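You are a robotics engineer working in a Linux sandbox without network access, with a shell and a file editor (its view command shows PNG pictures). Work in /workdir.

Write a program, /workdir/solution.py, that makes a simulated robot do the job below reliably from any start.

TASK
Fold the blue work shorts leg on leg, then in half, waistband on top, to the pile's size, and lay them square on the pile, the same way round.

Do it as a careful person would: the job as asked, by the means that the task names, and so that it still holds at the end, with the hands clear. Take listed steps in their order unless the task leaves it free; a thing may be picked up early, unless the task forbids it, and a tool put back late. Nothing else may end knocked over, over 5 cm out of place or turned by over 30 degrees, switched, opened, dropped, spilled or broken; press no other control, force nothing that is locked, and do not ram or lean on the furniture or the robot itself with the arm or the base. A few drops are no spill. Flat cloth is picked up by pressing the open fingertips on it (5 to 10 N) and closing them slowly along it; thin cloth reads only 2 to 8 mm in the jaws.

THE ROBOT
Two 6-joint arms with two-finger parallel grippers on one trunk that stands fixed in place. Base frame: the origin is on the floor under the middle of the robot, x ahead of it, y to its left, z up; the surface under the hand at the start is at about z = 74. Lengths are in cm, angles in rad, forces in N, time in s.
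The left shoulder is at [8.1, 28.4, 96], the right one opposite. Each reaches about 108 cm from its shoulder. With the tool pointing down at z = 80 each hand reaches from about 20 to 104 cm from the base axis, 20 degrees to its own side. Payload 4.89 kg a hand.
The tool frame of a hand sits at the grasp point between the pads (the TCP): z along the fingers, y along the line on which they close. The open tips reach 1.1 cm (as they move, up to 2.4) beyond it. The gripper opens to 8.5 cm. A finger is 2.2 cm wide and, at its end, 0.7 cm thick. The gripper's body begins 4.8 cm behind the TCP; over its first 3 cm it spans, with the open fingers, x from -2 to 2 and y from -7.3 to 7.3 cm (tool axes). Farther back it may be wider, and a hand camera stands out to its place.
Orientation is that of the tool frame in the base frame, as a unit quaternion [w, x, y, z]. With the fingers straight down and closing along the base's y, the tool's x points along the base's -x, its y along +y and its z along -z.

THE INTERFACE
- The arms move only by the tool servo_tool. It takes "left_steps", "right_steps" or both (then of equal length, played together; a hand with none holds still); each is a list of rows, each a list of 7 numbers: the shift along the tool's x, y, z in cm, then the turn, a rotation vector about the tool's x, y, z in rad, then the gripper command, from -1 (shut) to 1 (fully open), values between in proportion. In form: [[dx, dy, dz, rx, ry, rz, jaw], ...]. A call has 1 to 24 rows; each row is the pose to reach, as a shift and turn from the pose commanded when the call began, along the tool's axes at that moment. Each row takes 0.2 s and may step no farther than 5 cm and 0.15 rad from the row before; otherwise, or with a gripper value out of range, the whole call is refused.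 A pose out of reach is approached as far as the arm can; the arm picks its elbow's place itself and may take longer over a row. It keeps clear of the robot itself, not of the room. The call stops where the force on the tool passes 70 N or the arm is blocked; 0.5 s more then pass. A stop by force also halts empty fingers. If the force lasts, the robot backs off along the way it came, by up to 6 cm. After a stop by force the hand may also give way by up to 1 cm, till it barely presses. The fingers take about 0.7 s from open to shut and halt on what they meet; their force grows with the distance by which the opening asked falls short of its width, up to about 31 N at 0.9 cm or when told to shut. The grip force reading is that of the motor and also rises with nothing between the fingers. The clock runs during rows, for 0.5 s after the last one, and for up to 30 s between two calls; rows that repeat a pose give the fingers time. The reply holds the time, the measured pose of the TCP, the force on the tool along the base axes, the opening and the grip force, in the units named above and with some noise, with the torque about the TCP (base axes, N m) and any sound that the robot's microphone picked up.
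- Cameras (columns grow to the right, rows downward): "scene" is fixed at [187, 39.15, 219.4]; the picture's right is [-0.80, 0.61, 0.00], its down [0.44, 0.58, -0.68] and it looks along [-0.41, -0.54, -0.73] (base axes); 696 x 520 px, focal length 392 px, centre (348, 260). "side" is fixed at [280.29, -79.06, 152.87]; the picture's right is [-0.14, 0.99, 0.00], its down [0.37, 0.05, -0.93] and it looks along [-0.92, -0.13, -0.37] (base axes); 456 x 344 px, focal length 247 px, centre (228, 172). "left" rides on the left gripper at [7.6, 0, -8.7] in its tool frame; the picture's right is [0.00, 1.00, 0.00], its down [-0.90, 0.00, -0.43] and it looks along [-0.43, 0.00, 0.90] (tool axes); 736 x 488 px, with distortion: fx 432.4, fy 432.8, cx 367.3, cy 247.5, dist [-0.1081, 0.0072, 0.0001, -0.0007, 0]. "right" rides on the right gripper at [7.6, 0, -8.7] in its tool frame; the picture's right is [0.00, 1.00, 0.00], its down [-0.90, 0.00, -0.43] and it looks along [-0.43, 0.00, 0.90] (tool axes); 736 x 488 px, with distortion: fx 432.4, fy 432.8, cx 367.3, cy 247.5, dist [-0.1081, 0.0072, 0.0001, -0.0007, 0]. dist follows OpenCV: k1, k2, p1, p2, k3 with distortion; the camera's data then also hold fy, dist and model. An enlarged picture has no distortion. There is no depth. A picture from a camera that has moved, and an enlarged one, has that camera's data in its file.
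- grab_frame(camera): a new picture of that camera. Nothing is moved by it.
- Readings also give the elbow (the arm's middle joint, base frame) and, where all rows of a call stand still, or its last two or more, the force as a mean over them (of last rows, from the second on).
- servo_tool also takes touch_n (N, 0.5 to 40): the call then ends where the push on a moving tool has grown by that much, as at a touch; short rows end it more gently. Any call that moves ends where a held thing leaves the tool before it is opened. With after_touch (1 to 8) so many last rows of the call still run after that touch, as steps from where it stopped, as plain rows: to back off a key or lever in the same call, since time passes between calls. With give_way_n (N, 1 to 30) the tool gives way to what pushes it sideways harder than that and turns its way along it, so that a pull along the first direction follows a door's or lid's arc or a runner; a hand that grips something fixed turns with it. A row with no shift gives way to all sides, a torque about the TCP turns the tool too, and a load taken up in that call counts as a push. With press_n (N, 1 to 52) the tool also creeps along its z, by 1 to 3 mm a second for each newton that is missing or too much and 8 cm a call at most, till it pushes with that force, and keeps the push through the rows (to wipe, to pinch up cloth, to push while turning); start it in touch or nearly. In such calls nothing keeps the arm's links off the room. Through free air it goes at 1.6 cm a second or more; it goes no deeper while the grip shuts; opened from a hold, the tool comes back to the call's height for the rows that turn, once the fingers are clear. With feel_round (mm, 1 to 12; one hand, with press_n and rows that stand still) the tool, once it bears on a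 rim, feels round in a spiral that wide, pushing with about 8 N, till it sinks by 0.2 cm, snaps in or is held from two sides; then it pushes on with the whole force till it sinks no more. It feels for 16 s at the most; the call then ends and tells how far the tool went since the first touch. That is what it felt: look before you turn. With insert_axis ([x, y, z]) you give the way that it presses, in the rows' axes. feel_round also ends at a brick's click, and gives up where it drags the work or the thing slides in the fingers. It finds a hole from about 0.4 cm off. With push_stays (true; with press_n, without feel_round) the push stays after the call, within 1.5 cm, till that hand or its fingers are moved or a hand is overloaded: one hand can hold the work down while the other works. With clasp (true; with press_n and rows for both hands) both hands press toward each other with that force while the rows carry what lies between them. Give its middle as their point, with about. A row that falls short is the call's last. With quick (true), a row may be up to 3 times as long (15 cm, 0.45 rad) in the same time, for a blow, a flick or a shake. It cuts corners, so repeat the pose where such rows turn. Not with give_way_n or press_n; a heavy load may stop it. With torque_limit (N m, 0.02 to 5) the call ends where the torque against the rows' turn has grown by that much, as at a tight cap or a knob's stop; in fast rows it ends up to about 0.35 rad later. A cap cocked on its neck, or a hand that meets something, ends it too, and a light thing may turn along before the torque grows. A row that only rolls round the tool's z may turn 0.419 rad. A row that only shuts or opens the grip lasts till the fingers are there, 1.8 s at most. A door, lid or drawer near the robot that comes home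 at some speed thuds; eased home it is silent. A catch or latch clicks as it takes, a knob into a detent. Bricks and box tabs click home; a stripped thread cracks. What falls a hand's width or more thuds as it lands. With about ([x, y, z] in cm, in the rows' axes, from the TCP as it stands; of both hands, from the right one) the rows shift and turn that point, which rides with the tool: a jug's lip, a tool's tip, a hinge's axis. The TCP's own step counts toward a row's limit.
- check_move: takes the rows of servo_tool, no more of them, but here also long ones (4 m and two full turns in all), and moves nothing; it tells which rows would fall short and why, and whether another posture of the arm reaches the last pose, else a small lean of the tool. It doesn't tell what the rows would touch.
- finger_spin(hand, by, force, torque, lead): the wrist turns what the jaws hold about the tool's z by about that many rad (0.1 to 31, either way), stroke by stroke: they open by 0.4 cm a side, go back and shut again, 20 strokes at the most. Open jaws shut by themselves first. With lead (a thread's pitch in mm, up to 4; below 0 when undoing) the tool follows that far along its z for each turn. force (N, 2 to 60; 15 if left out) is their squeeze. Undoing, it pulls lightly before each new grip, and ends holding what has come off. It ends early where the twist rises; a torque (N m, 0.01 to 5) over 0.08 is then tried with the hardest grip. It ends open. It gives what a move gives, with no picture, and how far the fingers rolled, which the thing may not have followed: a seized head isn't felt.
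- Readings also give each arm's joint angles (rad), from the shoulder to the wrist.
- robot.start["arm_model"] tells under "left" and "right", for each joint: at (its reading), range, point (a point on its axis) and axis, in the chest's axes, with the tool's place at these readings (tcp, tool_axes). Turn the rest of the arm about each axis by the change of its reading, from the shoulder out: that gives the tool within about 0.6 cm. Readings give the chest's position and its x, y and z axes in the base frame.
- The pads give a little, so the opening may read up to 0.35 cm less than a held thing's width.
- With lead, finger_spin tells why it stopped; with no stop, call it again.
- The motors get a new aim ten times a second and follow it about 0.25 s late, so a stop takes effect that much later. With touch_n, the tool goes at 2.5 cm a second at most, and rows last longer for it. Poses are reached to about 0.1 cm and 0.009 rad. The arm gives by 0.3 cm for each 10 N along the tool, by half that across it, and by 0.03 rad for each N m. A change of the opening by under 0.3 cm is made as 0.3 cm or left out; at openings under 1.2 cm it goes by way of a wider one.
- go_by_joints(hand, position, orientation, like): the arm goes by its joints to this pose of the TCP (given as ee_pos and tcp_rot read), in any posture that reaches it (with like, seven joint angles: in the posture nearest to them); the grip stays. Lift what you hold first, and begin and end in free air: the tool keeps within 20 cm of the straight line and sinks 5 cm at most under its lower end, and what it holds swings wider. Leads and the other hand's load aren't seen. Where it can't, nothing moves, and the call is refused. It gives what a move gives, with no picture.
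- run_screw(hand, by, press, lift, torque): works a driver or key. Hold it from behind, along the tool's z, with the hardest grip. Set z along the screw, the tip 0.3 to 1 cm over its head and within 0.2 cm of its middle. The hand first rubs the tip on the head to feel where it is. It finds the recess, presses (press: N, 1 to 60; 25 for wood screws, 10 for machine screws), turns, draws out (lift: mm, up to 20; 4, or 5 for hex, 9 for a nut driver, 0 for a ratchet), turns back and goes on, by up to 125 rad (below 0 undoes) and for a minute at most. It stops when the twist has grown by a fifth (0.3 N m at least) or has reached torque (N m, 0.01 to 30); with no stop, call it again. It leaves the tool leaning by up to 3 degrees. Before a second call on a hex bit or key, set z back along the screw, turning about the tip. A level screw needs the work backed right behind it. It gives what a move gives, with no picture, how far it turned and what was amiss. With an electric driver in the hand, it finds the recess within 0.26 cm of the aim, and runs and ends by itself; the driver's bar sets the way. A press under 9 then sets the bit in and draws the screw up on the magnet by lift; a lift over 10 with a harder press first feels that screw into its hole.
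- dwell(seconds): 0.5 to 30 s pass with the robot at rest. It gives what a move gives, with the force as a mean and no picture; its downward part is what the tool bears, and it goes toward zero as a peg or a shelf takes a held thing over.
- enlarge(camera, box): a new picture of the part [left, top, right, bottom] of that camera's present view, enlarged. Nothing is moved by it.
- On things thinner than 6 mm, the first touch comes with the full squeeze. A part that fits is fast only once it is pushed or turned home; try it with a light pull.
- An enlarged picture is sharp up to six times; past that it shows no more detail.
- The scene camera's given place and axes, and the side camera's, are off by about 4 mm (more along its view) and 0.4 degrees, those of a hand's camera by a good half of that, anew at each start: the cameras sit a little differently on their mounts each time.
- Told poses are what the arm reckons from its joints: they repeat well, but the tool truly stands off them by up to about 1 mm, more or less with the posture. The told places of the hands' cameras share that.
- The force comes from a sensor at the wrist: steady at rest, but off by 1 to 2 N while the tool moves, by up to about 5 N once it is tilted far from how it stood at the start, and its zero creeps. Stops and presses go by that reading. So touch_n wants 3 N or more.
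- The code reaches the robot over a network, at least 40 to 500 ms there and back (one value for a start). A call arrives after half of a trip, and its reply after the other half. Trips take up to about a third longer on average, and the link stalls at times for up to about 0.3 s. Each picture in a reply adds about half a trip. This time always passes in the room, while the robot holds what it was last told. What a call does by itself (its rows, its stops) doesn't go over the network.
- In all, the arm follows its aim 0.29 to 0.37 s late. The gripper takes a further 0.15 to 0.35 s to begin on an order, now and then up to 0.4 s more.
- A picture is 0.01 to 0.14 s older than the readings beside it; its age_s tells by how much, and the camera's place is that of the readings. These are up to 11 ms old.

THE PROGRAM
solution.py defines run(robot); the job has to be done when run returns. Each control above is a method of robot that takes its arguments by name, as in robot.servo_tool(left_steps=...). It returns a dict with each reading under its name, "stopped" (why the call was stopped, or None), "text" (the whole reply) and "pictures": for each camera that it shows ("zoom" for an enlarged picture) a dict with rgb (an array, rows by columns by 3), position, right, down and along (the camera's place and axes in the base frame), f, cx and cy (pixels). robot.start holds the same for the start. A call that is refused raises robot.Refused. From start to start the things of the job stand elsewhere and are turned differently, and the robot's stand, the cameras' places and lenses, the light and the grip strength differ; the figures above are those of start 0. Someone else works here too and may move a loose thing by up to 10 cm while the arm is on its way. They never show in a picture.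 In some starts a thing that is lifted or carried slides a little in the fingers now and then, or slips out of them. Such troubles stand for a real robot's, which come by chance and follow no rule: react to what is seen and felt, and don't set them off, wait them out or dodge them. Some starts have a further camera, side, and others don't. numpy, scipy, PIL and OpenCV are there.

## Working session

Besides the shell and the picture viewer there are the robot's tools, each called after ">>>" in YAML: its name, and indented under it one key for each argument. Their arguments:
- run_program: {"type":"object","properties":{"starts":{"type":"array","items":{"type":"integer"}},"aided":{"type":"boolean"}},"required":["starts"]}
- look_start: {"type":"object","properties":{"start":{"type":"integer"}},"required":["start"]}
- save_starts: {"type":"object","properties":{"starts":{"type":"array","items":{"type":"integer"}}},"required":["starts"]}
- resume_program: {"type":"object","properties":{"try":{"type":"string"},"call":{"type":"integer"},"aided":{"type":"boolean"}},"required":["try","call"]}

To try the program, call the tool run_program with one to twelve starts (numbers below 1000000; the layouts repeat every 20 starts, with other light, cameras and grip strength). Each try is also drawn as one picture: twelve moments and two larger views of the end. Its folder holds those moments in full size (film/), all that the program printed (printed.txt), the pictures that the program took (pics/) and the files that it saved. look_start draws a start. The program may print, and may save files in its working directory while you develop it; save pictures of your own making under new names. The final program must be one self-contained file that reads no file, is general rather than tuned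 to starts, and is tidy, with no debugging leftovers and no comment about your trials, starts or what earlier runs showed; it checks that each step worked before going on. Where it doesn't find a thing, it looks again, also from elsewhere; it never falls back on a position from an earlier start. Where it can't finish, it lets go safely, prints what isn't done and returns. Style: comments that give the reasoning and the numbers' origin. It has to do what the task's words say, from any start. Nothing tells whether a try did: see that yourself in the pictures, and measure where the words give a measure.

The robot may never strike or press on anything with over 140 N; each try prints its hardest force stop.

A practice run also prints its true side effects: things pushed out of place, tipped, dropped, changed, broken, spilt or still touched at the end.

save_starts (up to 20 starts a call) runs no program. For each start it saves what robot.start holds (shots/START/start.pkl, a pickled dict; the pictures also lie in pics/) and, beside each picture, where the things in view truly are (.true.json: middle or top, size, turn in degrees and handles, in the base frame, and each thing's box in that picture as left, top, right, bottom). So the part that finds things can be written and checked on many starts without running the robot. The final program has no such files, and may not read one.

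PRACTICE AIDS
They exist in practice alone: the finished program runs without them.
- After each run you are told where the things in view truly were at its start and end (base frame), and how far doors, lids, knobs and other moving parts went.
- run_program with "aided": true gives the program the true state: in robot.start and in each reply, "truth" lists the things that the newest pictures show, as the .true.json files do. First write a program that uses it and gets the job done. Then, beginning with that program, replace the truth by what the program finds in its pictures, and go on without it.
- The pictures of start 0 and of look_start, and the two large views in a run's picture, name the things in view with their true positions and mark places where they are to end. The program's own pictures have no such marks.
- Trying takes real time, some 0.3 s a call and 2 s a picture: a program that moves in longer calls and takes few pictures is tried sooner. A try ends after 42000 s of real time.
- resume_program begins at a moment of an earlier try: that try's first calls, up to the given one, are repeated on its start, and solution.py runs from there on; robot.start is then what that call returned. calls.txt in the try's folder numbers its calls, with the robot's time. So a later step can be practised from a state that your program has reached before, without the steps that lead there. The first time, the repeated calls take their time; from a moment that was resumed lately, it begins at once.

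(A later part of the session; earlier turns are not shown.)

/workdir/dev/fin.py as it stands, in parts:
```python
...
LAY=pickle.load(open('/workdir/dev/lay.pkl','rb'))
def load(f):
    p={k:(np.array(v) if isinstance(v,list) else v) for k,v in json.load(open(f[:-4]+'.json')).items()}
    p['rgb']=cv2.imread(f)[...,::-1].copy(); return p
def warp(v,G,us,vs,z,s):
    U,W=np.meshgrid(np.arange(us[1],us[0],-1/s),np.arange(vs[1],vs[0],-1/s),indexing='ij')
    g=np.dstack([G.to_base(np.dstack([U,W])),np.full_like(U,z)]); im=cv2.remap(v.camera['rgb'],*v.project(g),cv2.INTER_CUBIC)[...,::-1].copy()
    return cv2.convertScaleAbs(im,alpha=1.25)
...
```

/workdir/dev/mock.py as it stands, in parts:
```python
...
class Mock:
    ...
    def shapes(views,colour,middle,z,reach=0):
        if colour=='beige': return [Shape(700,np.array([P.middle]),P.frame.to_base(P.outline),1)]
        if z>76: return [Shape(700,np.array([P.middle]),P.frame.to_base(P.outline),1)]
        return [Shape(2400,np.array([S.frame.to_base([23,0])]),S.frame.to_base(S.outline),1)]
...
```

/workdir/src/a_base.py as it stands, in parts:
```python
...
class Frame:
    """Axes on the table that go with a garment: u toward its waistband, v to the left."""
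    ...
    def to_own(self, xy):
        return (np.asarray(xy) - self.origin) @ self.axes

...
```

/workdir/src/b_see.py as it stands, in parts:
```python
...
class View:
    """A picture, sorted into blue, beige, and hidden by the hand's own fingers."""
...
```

View /workdir/dev/a.png

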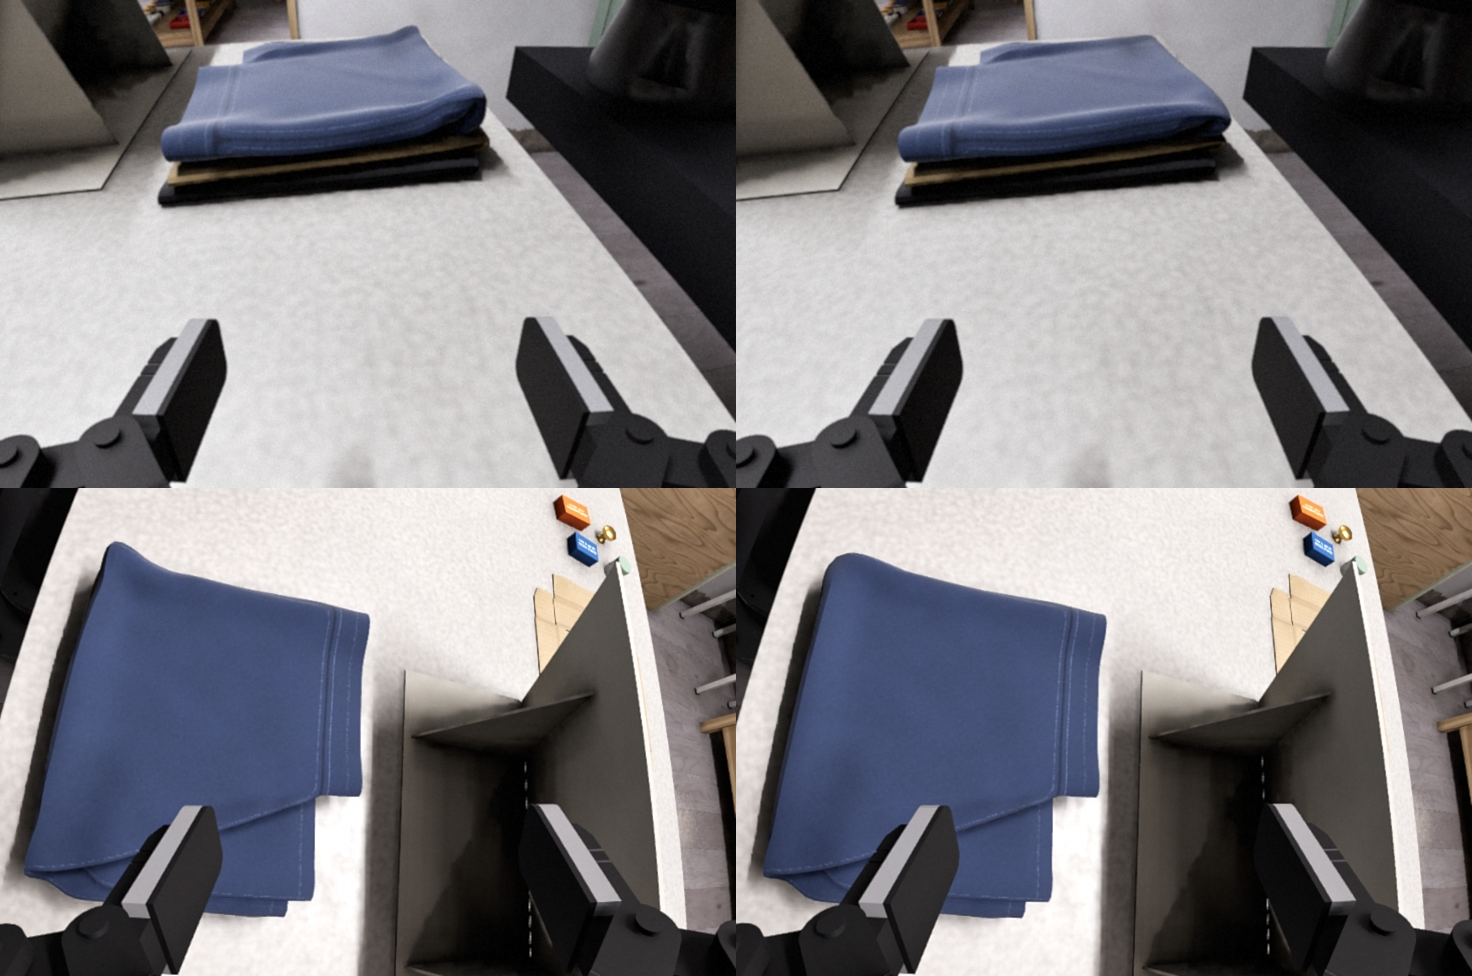

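```bash
cd /workdir; cat > dev/t10.py <<'E'
import sys,glob,json,pickle,cv2,numpy as np
exec(open('/workdir/dev/fin.py').read().split('cols=[]')[0])
T=LAY[12]; G=Frame(*T[3:]); ims=[]
for f in ['075_right','090_right']:
    v=View(load(f'runs/013_start72/pics/{f}.png'))
    for z in (78.2,79.2):
        sh=shapes([v],'blue',T[3:5],z,25); lo,hi=np.percentile(G.to_own(sh[0].rim),[.3,99.7],axis=0)
        print(f,z,f'out near {-13.9-lo[0]:.1f} far {hi[0]-13.9:.1f} left {hi[1]-15.85:.1f} right {-15.85-lo[1]:.1f}')
    im=warp(v,G,(-20,20),(-20,20),78.7,14); cv2.rectangle(im,(280-222,280-195),(280+222,280+195),(0,0,255),1); ims.append(im)
cv2.imwrite('dev/a.png',np.hstack(ims))
E
python3 dev/t10.py; cat runs/011_start72/printed.txt | tail -30; ls runs/011_start72; cat dev/mock.py
```

```text
075_right 78.2 out near 0.5 far 0.1 left 1.4 right -0.4
075_right 79.2 out near 0.3 far -0.4 left 0.6 right -0.5
090_right 78.2 out near 0.5 far 0.1 left 0.4 right -0.4
090_right 79.2 out near 0.3 far -0.4 left -0.3 right -0.4
{'near': 0.8279758365187287, 'far': 0.1495626118456066, 'left': 0.6244108133566759, 'right': 0.008821987500915895}
calls.txt
film
film.png
log.txt
pics
printed.txt
solution.py
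import sys,pickle,glob,time
src=''.join(open('/workdir/src/'+f).read() for f in ('a_base.py','b_see.py','c_move.py','d_job.py'))
exec(src); _g=dict(globals())
LAY=pickle.load(open('/workdir/dev/lay.pkl','rb'))
out,st0=pickle.load(open('/workdir/runs/007_start32/survey.pkl','rb'))
def V(o):
    h=o[1]; q=o[3][h+'_tcp_rot']
    return View(o[2],Pose(np.array(o[3][h+'_ee_pos']),Rotation.from_quat([*q[1:],q[0]]),o[3][h+'_gripper_width']))
vs=[V(o) for o in out[:3]]
S0=Shorts(shapes(vs[:2],'blue',(49,0),74.5)[0]); P0=Pile(shapes(vs[2:],'beige',(39,-52),76.7,30)[0],77.2)
class Mock:
    class Refused(Exception): pass
    def __init__(s,start):
        s.start=start; s.p={}; s.log=[]; s.t=0
        for h in HANDS:
            q=start[h+'_tcp_rot']; s.p[h]=Pose(np.array(start[h+'_ee_pos']),Rotation.from_quat([*q[1:],q[0]]),8.5)
    def servo_tool(s,left_steps=None,right_steps=None,**kw):
        import inspect as I
        who=[f.function for f in I.stack()[2:6] if f.function not in ('try_go','go','rise_and_go','view_from')][0]
        steps={'left':left_steps,'right':right_steps}; n=len(left_steps or right_steps); assert n<=24; tr={}; s.t+=.2*n+.7
        for h in HANDS:
            b=s.p[h]; tr[h]=[]; prev=b
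            assert steps[h] is None or len(steps[h])==n
            for r in steps[h] or [[0]*6+[b.gap/4.25-1]]*n:
                p=Pose(b.at+b.rot.apply(r[:3]),b.rot*Rotation.from_rotvec(r[3:6]),(r[6]+1)*4.25)
                assert np.linalg.norm(p.at-prev.at)<=5 and (p.rot.inv()*prev.rot).magnitude()<=.15,(who,h,np.linalg.norm(p.at-prev.at),(p.rot.inv()*prev.rot).magnitude())
                tr[h].append(p); prev=p
            s.p[h]=prev
            if kw.get('touch_n')==4 and h=='right': s.p[h]=prev._replace(at=np.append(prev.at[:2],79.45))
        s.log.append((who,tr)); rep={'stopped':'touch' if kw.get('touch_n') else None}
        for h in HANDS:
            q=s.p[h].rot.as_quat(); rep.update({h+'_ee_pos':s.p[h].at+[0,0,.025*kw.get('press_n',0)],h+'_tcp_rot':[q[3],*q[:3]],h+'_gripper_width':max(s.p[h].gap,.6),h+'_wrist_force':[0,0,kw.get('press_n',0)]})
        return rep
import copy
def test(s,dS=(0,0,0),dP=(0,0,0)):
    global shapes,Shorts,Pile,Packet,lies_as_seen,height_of,shorts_hints
    T=LAY[s]; S=copy.copy(S0); S.frame=Frame(*(np.array(T[:3])+dS)); P=copy.copy(P0); G=Frame(*(np.array(T[3:])+dP)); P.frame=G.moved(-13.7,15.5,-1); P.middle=G.to_base([-1,2])
    def shapes(views,colour,middle,z,reach=0):
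        if colour=='beige': return [Shape(700,np.array([P.middle]),P.frame.to_base(P.outline),1)]
        if z>76: return [Shape(700,np.array([P.middle]),P.frame.to_base(P.outline),1)]
        return [Shape(2400,np.array([S.frame.to_base([23,0])]),S.frame.to_base(S.outline),1)]
    Shorts=lambda sh:S; Pile=lambda *a:P; Pile.ROUNDING=.5
    class Packet:
        def __init__(s,*a): s.frame=S.frame; s.length=48; s.width=30.4; s.error=0; s.left=.4; s.outline=S.outline
        def right(s,u): return -28.3
    lies_as_seen=lambda a,o,f,z:(True,{h:f.to_base(o) for h in HANDS})
    globals()['pile_moved']=lambda *a:False
    shorts_hints=lambda a:[S.frame.to_base([23,0])]
    Arms.view=lambda *a:None
    m=Mock(pickle.load(open(f'/workdir/shots/{s}/start.pkl','rb'))); ch=[]
    c0=_g['choose'] if 'choose' in _g else _g.setdefault('choose',Reach.choose)
    def c(self,o):
        t=time.time(); r=c0(self,o); ch.append((tuple(r[0].values()),round(float(r[1]),1),round(time.time()-t))); return r
    Reach.choose=c
    import io,contextlib
    f=io.StringIO()
    with contextlib.redirect_stdout(f): run(m)
    R=Reach(m.start); bad={}
    for who,tr in m.log:
        L={};fr={}
        for h in HANDS:
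            a,free=R.solve(h,tr[h]); L[h]=R.links(h,a); fr[h]=min(free.min(),R.clearance(L[h],slice(6,10),L[h],slice(0,3)).min()-2)
        fr['x']=R.clearance(L['left'],slice(0,10),L['right'],slice(0,10)).min()-1.3
        for k,v in fr.items():
            if v<.7: bad[who+':'+k[0]]=round(float(min(v,bad.get(who+':'+k[0],9))),1)
    print(s,f't{m.t:.0f}',ch,bad,[l for l in f.getvalue().split('\n') if 'Not' in l or 'not' in l],flush=True)
if __name__=='__main__':
    for s in map(int,sys.argv[1:]): test(s)
```

View /workdir/dev/a.png

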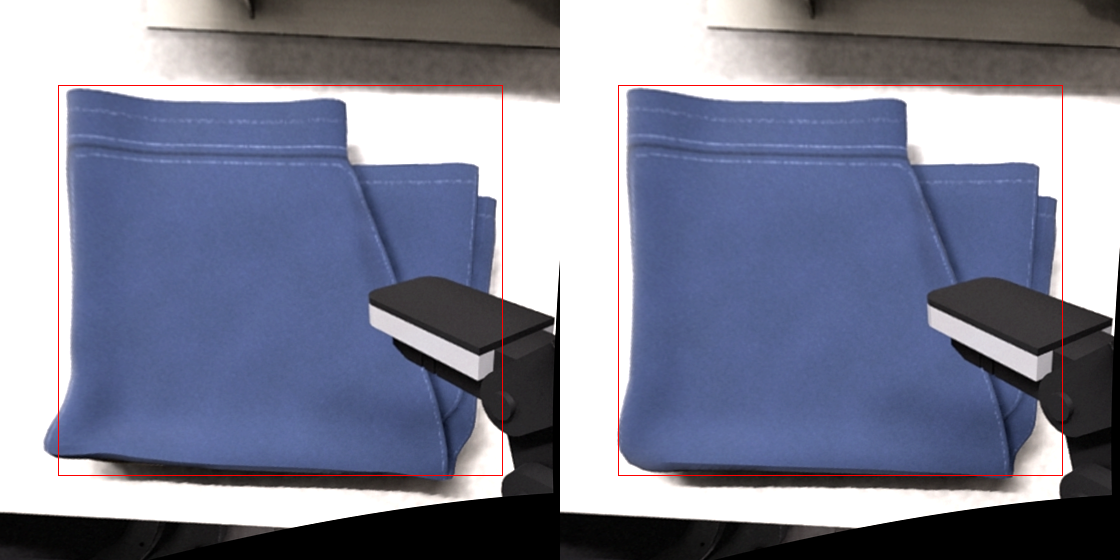

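```bash
cd /workdir; cp -r src src_v2; cat dev/t9.py; echo ------; cat dev/lg.py; echo -----; cat runs/011_start72/log.txt | cut -c1-220
```

```text
exec(open('/workdir/dev/t5.py').read().split("if __name__")[0]); exec(open('/workdir/src/d_job.py').read())
R=[]
def cal(p,gap,e):
    P=handpose(p,gap); return View({**p,'position':p['position']-P.rot.apply([0,e,0])},P)
for d in sorted(sum((glob.glob(f'/workdir/runs/{a}*') for a in sys.argv[1:]),[])):
    n=int(d.split('start')[-1].split('_')[0]); T=LAY[n%20]; F=Frame(*T[:3]); G=Frame(*T[3:])
    P={h:[load(f) for f in sorted(glob.glob(d+f'/pics/*_{h}.png'))[1:]] for h in HANDS}
    E={h:View(P[h][0]).sideways_error(handpose(P[h][0])) for h in HANDS}
    c=[p for p in P['right'][2:] if p['position'][2]>120 and abs(F.to_own(p['position'][:2])[1]+12)<4]
    hv={h:[p for p in P[h] if 87<handpose(p).at[2]<92] for h in HANDS}
    if not c or not hv['left']: continue
    S=Shorts(shapes([cal(P[h][0],8.5,E[h]) for h in HANDS],'blue',F.to_base([24,0]),74.5)[0]); s0=F.to_own(S.frame.origin)[0]
    r=F.to_own(shapes([cal(c[0],8.5,E['right'])],'blue',F.to_base([24,-15]),75)[0].rim)
    row=[s0,s0+S.length,side(r,0,-1,-28,-6)[0],side(r,0,1,-18,-9)[0]]
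    for h in HANDS:
        r=F.to_own(shapes([cal(hv[h][0],6,E[h])],'blue',F.to_base([24,-15]),75,35)[0].rim); row+=[side(r[r[:,0]<4],0,-1,-24,-8)[0],side(r[r[:,0]>44],0,1,-18,-9)[0] if (r[:,0]>44).sum()>9 else np.nan]
    s=[s for s in shapes([cal(p,8.5,E['right']) for p in P['right'][2:4]],'beige',T[3:5],76.65,30) if s.area<1100][0]; K=Pile(s,77.15); o=G.to_own(K.frame.origin); row+=[o[0],o[0]+K.length,o[1],K.frame.yaw-T[5]]
    print(n,np.round(row,2)); R.append(row)
R=np.array(R); print(np.nanmean(R,0).round(2)); print(np.nanstd(R,0).round(2))
------
import sys,glob,re,pickle,numpy as np
exec(open('/workdir/src/a_base.py').read()); LAY=pickle.load(open('/workdir/dev/lay.pkl','rb'))
for d in sorted(sum((glob.glob(f'/workdir/runs/{a}*') for a in sys.argv[1:]),[])):
    n=int(d.split('start')[-1].split('_')[0]); T=LAY[n%20]; F=Frame(*T[:3]); G=Frame(*T[3:]); L=open(d+'/log.txt').read().split('\n')
    tr=lambda l:np.array(eval('['+l[l.index('[[')+1:l.index(']]')+1]+','+l[l.index('neck')+5:l.index(' top')]+']'))
    w=[' '.join(re.findall(r'w=([\d.]+)',l)) for l in L if l.startswith('[pinch') or l.startswith('[carry') or (l.startswith('[fold_legs') and re.search(r'w=0\.',l))]
    o=f'{n:4d} w '+'|'.join(w[:3]+w[-1:])
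    f=[l for l in L if 'TRUTH fold_legs' in l]
    if f: c=tr(f[-1]); q=F.to_own(c[:,:2]); o+=f'  fold1 hem{q[1,1]-q[0,1]:+.1f} z{c[0,2]-74:.1f} waist{q[2,1]-q[3,1]:+.1f} z{c[3,2]-74:.1f} neck{q[4,1]:+.1f}'
    e=[l for l in L if 'TRUTH end' in l]
    if e: c=tr(e[-1]); q=G.to_own(c[:,:2]); o+=f'  end neck({q[4,0]:.1f},{q[4,1]:.1f}) hemv {q[:2,1].min():.1f} waist u{q[2,0]:.1f},{q[3,0]:.1f} z{c[2,2]-77.2:.1f},{c[3,2]-77.2:.1f} top{float(e[-1].split("top")[-1])-77.2:.1f}'
    o+=' '+' '.join(x.split(')')[0].split('(')[-1].replace(' ','') for l in L if l.startswith('choose') for x in [l])
    o+=' '+' '.join(l.split('top')[1][:5] for l in L if l.startswith('find_pile'))[:5]+(' MOVED' if 'pile_moved True' in L else '')
    print(o)
    for l in L:
        if l.startswith('   !'): print('      ',l[:200])
-----
find_shorts [25.29 -0.15] 0.2 L47.6 hw31.4 skew0.12
[feel_top] t=23.4 stopped in row 10 (right hand): the force on the tool changed by as much as was asked; the commanded pose now lies on the row's line, as far along as the tool got off=2.9 | [38.32, -50.33, 79.55] F=[-0.
find_pile [ 25.01 -37.26] 3.3 L27.3 W30.7 top77.15 True
choose {'left': (0, 20), 'right': (16, 35)} 2.3 cpu 0.2 
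[fold_legs] t=29.2  off=0.1 | [64.5, -20.87, 79.84] F=[-0.2, -0.1, 0.7] w=3.43 | [28.47, -30.49, 80.11] F=[-0.1, -0.7, 0.4] w=3.39
lies_as_seen (True, [236, 278])
near_edges {'left': -22.4, 'right': -31.31}
[fold_legs] t=36.8  off=0.1 | [64.26, 21.1, 79.95] F=[-0.3, 0.3, 0.2] w=3.43 | [28.3, 29.75, 80.14] F=[0.1, -0.4, 0.3] w=3.39
lies_as_seen (True, [237, 218])
near_edges {'left': 22.55, 'right': 31.24}
[fold_legs] t=39.0  off=0.1 | [64.29, 21.01, 76.95] F=[-0.3, 0.0, 0.5] w=3.43 | [28.23, 29.67, 77.15] F=[0.0, -0.3, 0.3] w=3.39
[press] t=40.9  off=0.7 | [64.31, 21.07, 76.51] F=[-1.3, -0.7, 7.4] w=3.46 | [28.17, 29.73, 76.64] F=[1.5, -0.7, 6.8] w=3.43
lies_as_seen (True, [163, 158])
[pinch] t=44.4  off=0.1 | [64.32, 19.63, 76.67] F=[-1.3, 2.6, 6.2] w=0.49 | [28.15, 28.31, 76.8] F=[0.8, 1.2, 7.7] w=0.45
[fold_legs] t=50.1  off=0.3 | [64.43, -19.37, 78.44] F=[-2.4, -0.3, 0.4] w=0.49 | [28.25, -29.19, 78.26] F=[2.3, 1.2, 0.1] w=0.45
  TRUTH fold_legs [[25.6, -28.3, 75.5], [25.3, -31.6, 74.2], [73.1, -19.3, 74.4], [72.6, -19.9, 76.2]] neck [72.9, -0.6, 75.9] top 77.1
  PILE [39.3, -52.0, 76.4] -87.0
[fold_legs] t=53.1  off=0.1 | [64.46, -23.87, 82.4] F=[-0.4, -0.6, 0.0] w=2.48 | [28.27, -33.8, 82.27] F=[-0.3, -0.3, 0.1] w=2.52
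  TRUTH fold_legs [[25.7, -31.9, 75.8], [25.3, -31.6, 74.2], [73.1, -19.3, 74.3], [72.6, -20.0, 75.6]] neck [72.9, -0.7, 75.8] top 76.6
  PILE [39.3, -52.0, 76.4] -87.0
find_packet [25.65 -1.42] 0.9 err0.80 right-27.33 W31.03
find_pile [ 25.04 -37.24] 3.3 L27.3 W30.7 top77.15 True
choose {'left': (40, -20, 0), 'right': (40, 25, 4)} 1.2 cpu 1.0 
[pinch_fold_line] t=70.9  off=0.1 | [46.72, -5.01, 89.55] F=[-1.2, 2.9, -0.4] w=5.98 | [46.97, -25.49, 89.48] F=[-1.4, -0.4, -0.2] w=5.98
lies_as_seen (True, [541, 238])
[pinch_fold_line] t=73.8  off=0.1 | [46.77, -4.98, 77.39] F=[-1.6, 2.6, -0.7] w=5.98 | [47.06, -25.56, 77.43] F=[-0.5, -0.3, -0.8] w=5.98
[press] t=75.7  off=1.2 | [46.77, -4.97, 76.44] F=[-0.9, 4.2, 10.8] w=6.12 | [47.05, -25.56, 76.51] F=[-1.6, 0.3, 6.2] w=6.05
[pinch] t=80.2  off=0.1 | [46.73, -4.72, 76.92] F=[0.1, 0.3, 8.3] w=0.66 | [47.09, -25.89, 76.95] F=[-0.2, 3.0, 5.8] w=0.73
[carry] t=83.3  off=0.2 | [46.69, -4.64, 105.87] F=[-1.2, -0.3, -2.5] w=0.66 | [47.01, -25.85, 105.96] F=[-1.1, 2.8, -2.2] w=0.73
  TRUTH carry [[47.2, -31.3, 85.0], [49.0, -30.0, 82.7], [47.8, -18.6, 78.9], [50.4, -20.4, 80.4]] neck [51.6, -2.0, 80.3] top 106.3
  PILE [39.3, -52.0, 76.4] -87.0
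[carry] t=88.6  off=0.1 | [40.17, -39.75, 106.07] F=[-0.5, -1.0, -3.0] w=0.63 | [41.27, -61.04, 106.04] F=[-0.6, 4.5, -2.4] w=0.66
  TRUTH carry [[37.9, -65.9, 84.8], [41.4, -65.6, 82.9], [43.3, -53.4, 79.2], [46.0, -55.0, 80.9]] neck [46.6, -36.8, 81.1] top 106.4
  PILE [39.3, -52.0, 76.4] -87.0
pile_moved False
[carry] t=92.7  off=0.1 | [52.02, -39.04, 106.01] F=[-0.2, -2.1, -3.1] w=0.63 | [53.26, -60.37, 105.97] F=[-1.6, 5.1, -2.1] w=0.66
  TRUTH carry [[49.9, -65.2, 84.8], [53.5, -64.9, 82.8], [55.2, -52.7, 79.2], [57.9, -54.3, 80.9]] neck [58.5, -36.1, 81.0] top 106.3
  PILE [39.3, -52.0, 76.4] -87.0
[carry] t=98.2  off=0.2 | [29.36, -40.44, 81.7] F=[0.5, 0.3, 0.2] w=0.63 | [28.64, -61.68, 81.45] F=[0.2, 2.9, -1.1] w=0.66
  TRUTH carry [[47.4, -66.2, 76.8], [49.9, -64.5, 77.3], [53.3, -52.7, 77.4], [53.2, -54.2, 78.7]] neck [51.6, -35.0, 79.4] top 81.9
  PILE [39.3, -52.0, 76.4] -87.0
[fold_onto_pile] t=101.2  off=0.2 | [34.26, -40.02, 86.6] F=[-1.7, 2.6, -0.4] w=3.53 | [30.42, -61.65, 86.47] F=[-1.2, 0.2, -0.6] w=3.46
  TRUTH fold_onto_pile [[46.1, -67.1, 77.0], [48.5, -65.6, 77.4], [52.6, -54.0, 77.4], [52.3, -55.8, 78.4]] neck [51.9, -36.3, 79.2] top 81.3
  PILE [39.3, -52.0, 76.4] -87.0
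[inspect] t=105.2  off=0.1 | [56.27, -9.94, 106.57] F=[-1.8, 2.8, -0.1] w=8.5 | [42.4, -61.69, 108.5] F=[-0.7, 0.8, -1.2] w=8.5
camera errors {'left': array([0.08]), 'right': array([0.09, 0.07, 0.09, 0.07, 0.07, 0.12, 0.09, 0.1 , 0.09])}
  TRUTH end [[46.1, -67.1, 77.0], [48.5, -65.6, 77.4], [52.6, -54.0, 77.4], [52.3, -55.8, 78.4]] neck [51.9, -36.3, 79.2] top 81.3
  PILE [39.3, -52.0, 76.4] -87.0
```

```bash
cd /workdir; python3 dev/lg.py 011 | cut -c1-260; python3 dev/t9.py 011 | tail -3
```

```text
  48 w 0.39 0.45|0.39 0.39|6.03 6.0|0.69 0.72  fold1 hem-0.3 z1.8 waist+0.2 z1.7 neck-0.7  end neck(13.5,15.8) hemv -15.0 waist u13.7,13.3 z0.2,1.4 top3.9 0,20 40,-20,0 77.15
  60 w 0.44 0.31|0.44 0.31|5.98 6.05|0.75 0.71  fold1 hem-0.5 z3.1 waist+1.1 z1.4 neck-1.1  end neck(12.7,15.8) hemv -15.0 waist u13.6,13.2 z0.1,1.2 top3.5 0,20 50,25,4 77.19
  61 w 0.72 0.44|0.6 0.4|6.04 6.04|0.56 0.56  fold1 hem-0.7 z2.0 waist+0.5 z1.7 neck-1.0  end neck(14.2,16.0) hemv -14.4 waist u15.1,14.1 z0.0,1.5 top3.9 0,20 40,-20,0 77.12
  63 w 0.48 0.37|0.44 0.41|6.05 6.05|0.65 0.71  fold1 hem-1.1 z2.4 waist+0.7 z1.5 neck-1.0  end neck(13.7,15.5) hemv -15.2 waist u13.7,13.5 z0.2,1.4 top3.4 0,20 40,10,0 77.17
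  71 w 0.41 0.43|0.35 0.41|5.99 6.05|1.16 0.73  fold1 hem+0.1 z1.9 waist+0.4 z1.8 neck-0.6  end neck(13.8,16.1) hemv -15.3 waist u14.2,13.9 z0.1,1.9 top3.9 0,20 50,-5,4 77.16
  72 w 0.49 0.45|0.49 0.45|5.98 5.98|0.63 0.66  fold1 hem+0.3 z1.8 waist+0.7 z1.6 neck-0.7  end neck(13.4,15.0) hemv -15.4 waist u13.2,12.8 z0.2,1.2 top4.1 0,20 40,-20,0 77.15
  73 w 0.84 0.61|0.8 0.42|6.04 6.0|0.91 0.72  fold1 hem-0.4 z2.1 waist+0.3 z1.6 neck-0.8  end neck(14.3,15.0) hemv -14.9 waist u14.5,13.8 z-1.6,2.8 top3.2 0,20 40,-20,4 77.14
  75 w 0.44 0.32|0.36 0.32|6.04 5.96|0.68 0.76  fold1 hem-0.4 z3.0 waist+0.6 z1.6 neck-1.1  end neck(12.8,16.8) hemv -16.1 waist u14.5,13.8 z0.1,1.1 top3.9 0,20 50,25,4 77.14
  77 w 0.44 0.68|0.39 0.39|6.03 6.03|0.75 0.65  fold1 hem+0.4 z1.9 waist+1.4 z1.4 neck-1.4  end neck(12.6,16.2) hemv -14.4 waist u13.6,13.0 z0.2,1.3 top3.9 0,20 50,-5,0 77.11
  79 w 0.47 0.59|0.43 0.47|6.04 6.01|0.68 0.71  fold1 hem-0.1 z1.9 waist+0.3 z1.7 neck-0.7  end neck(13.2,16.3) hemv -14.8 waist u14.1,13.7 z0.2,1.5 top3.8 0,20 40,-20,0 77.15
[  0.07  47.56   0.18  47.69   0.5     nan   0.32  47.63 -13.59  13.58
  15.55  -0.39]
[0.2  0.2  0.37 0.33 0.19  nan 0.3  0.27 0.25 0.22 0.16 0.35]/workdir/dev/t9.py:19: RuntimeWarning: Mean of empty slice
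  R=np.array(R); print(np.nanmean(R,0).round(2)); print(np.nanstd(R,0).round(2))
numpy/lib/_nanfunctions_impl.py:2015: RuntimeWarning: Degrees of freedom <= 0 for slice.
  var = nanvar(a, axis=axis, dtype=dtype, out=out, ddof=ddof,
```

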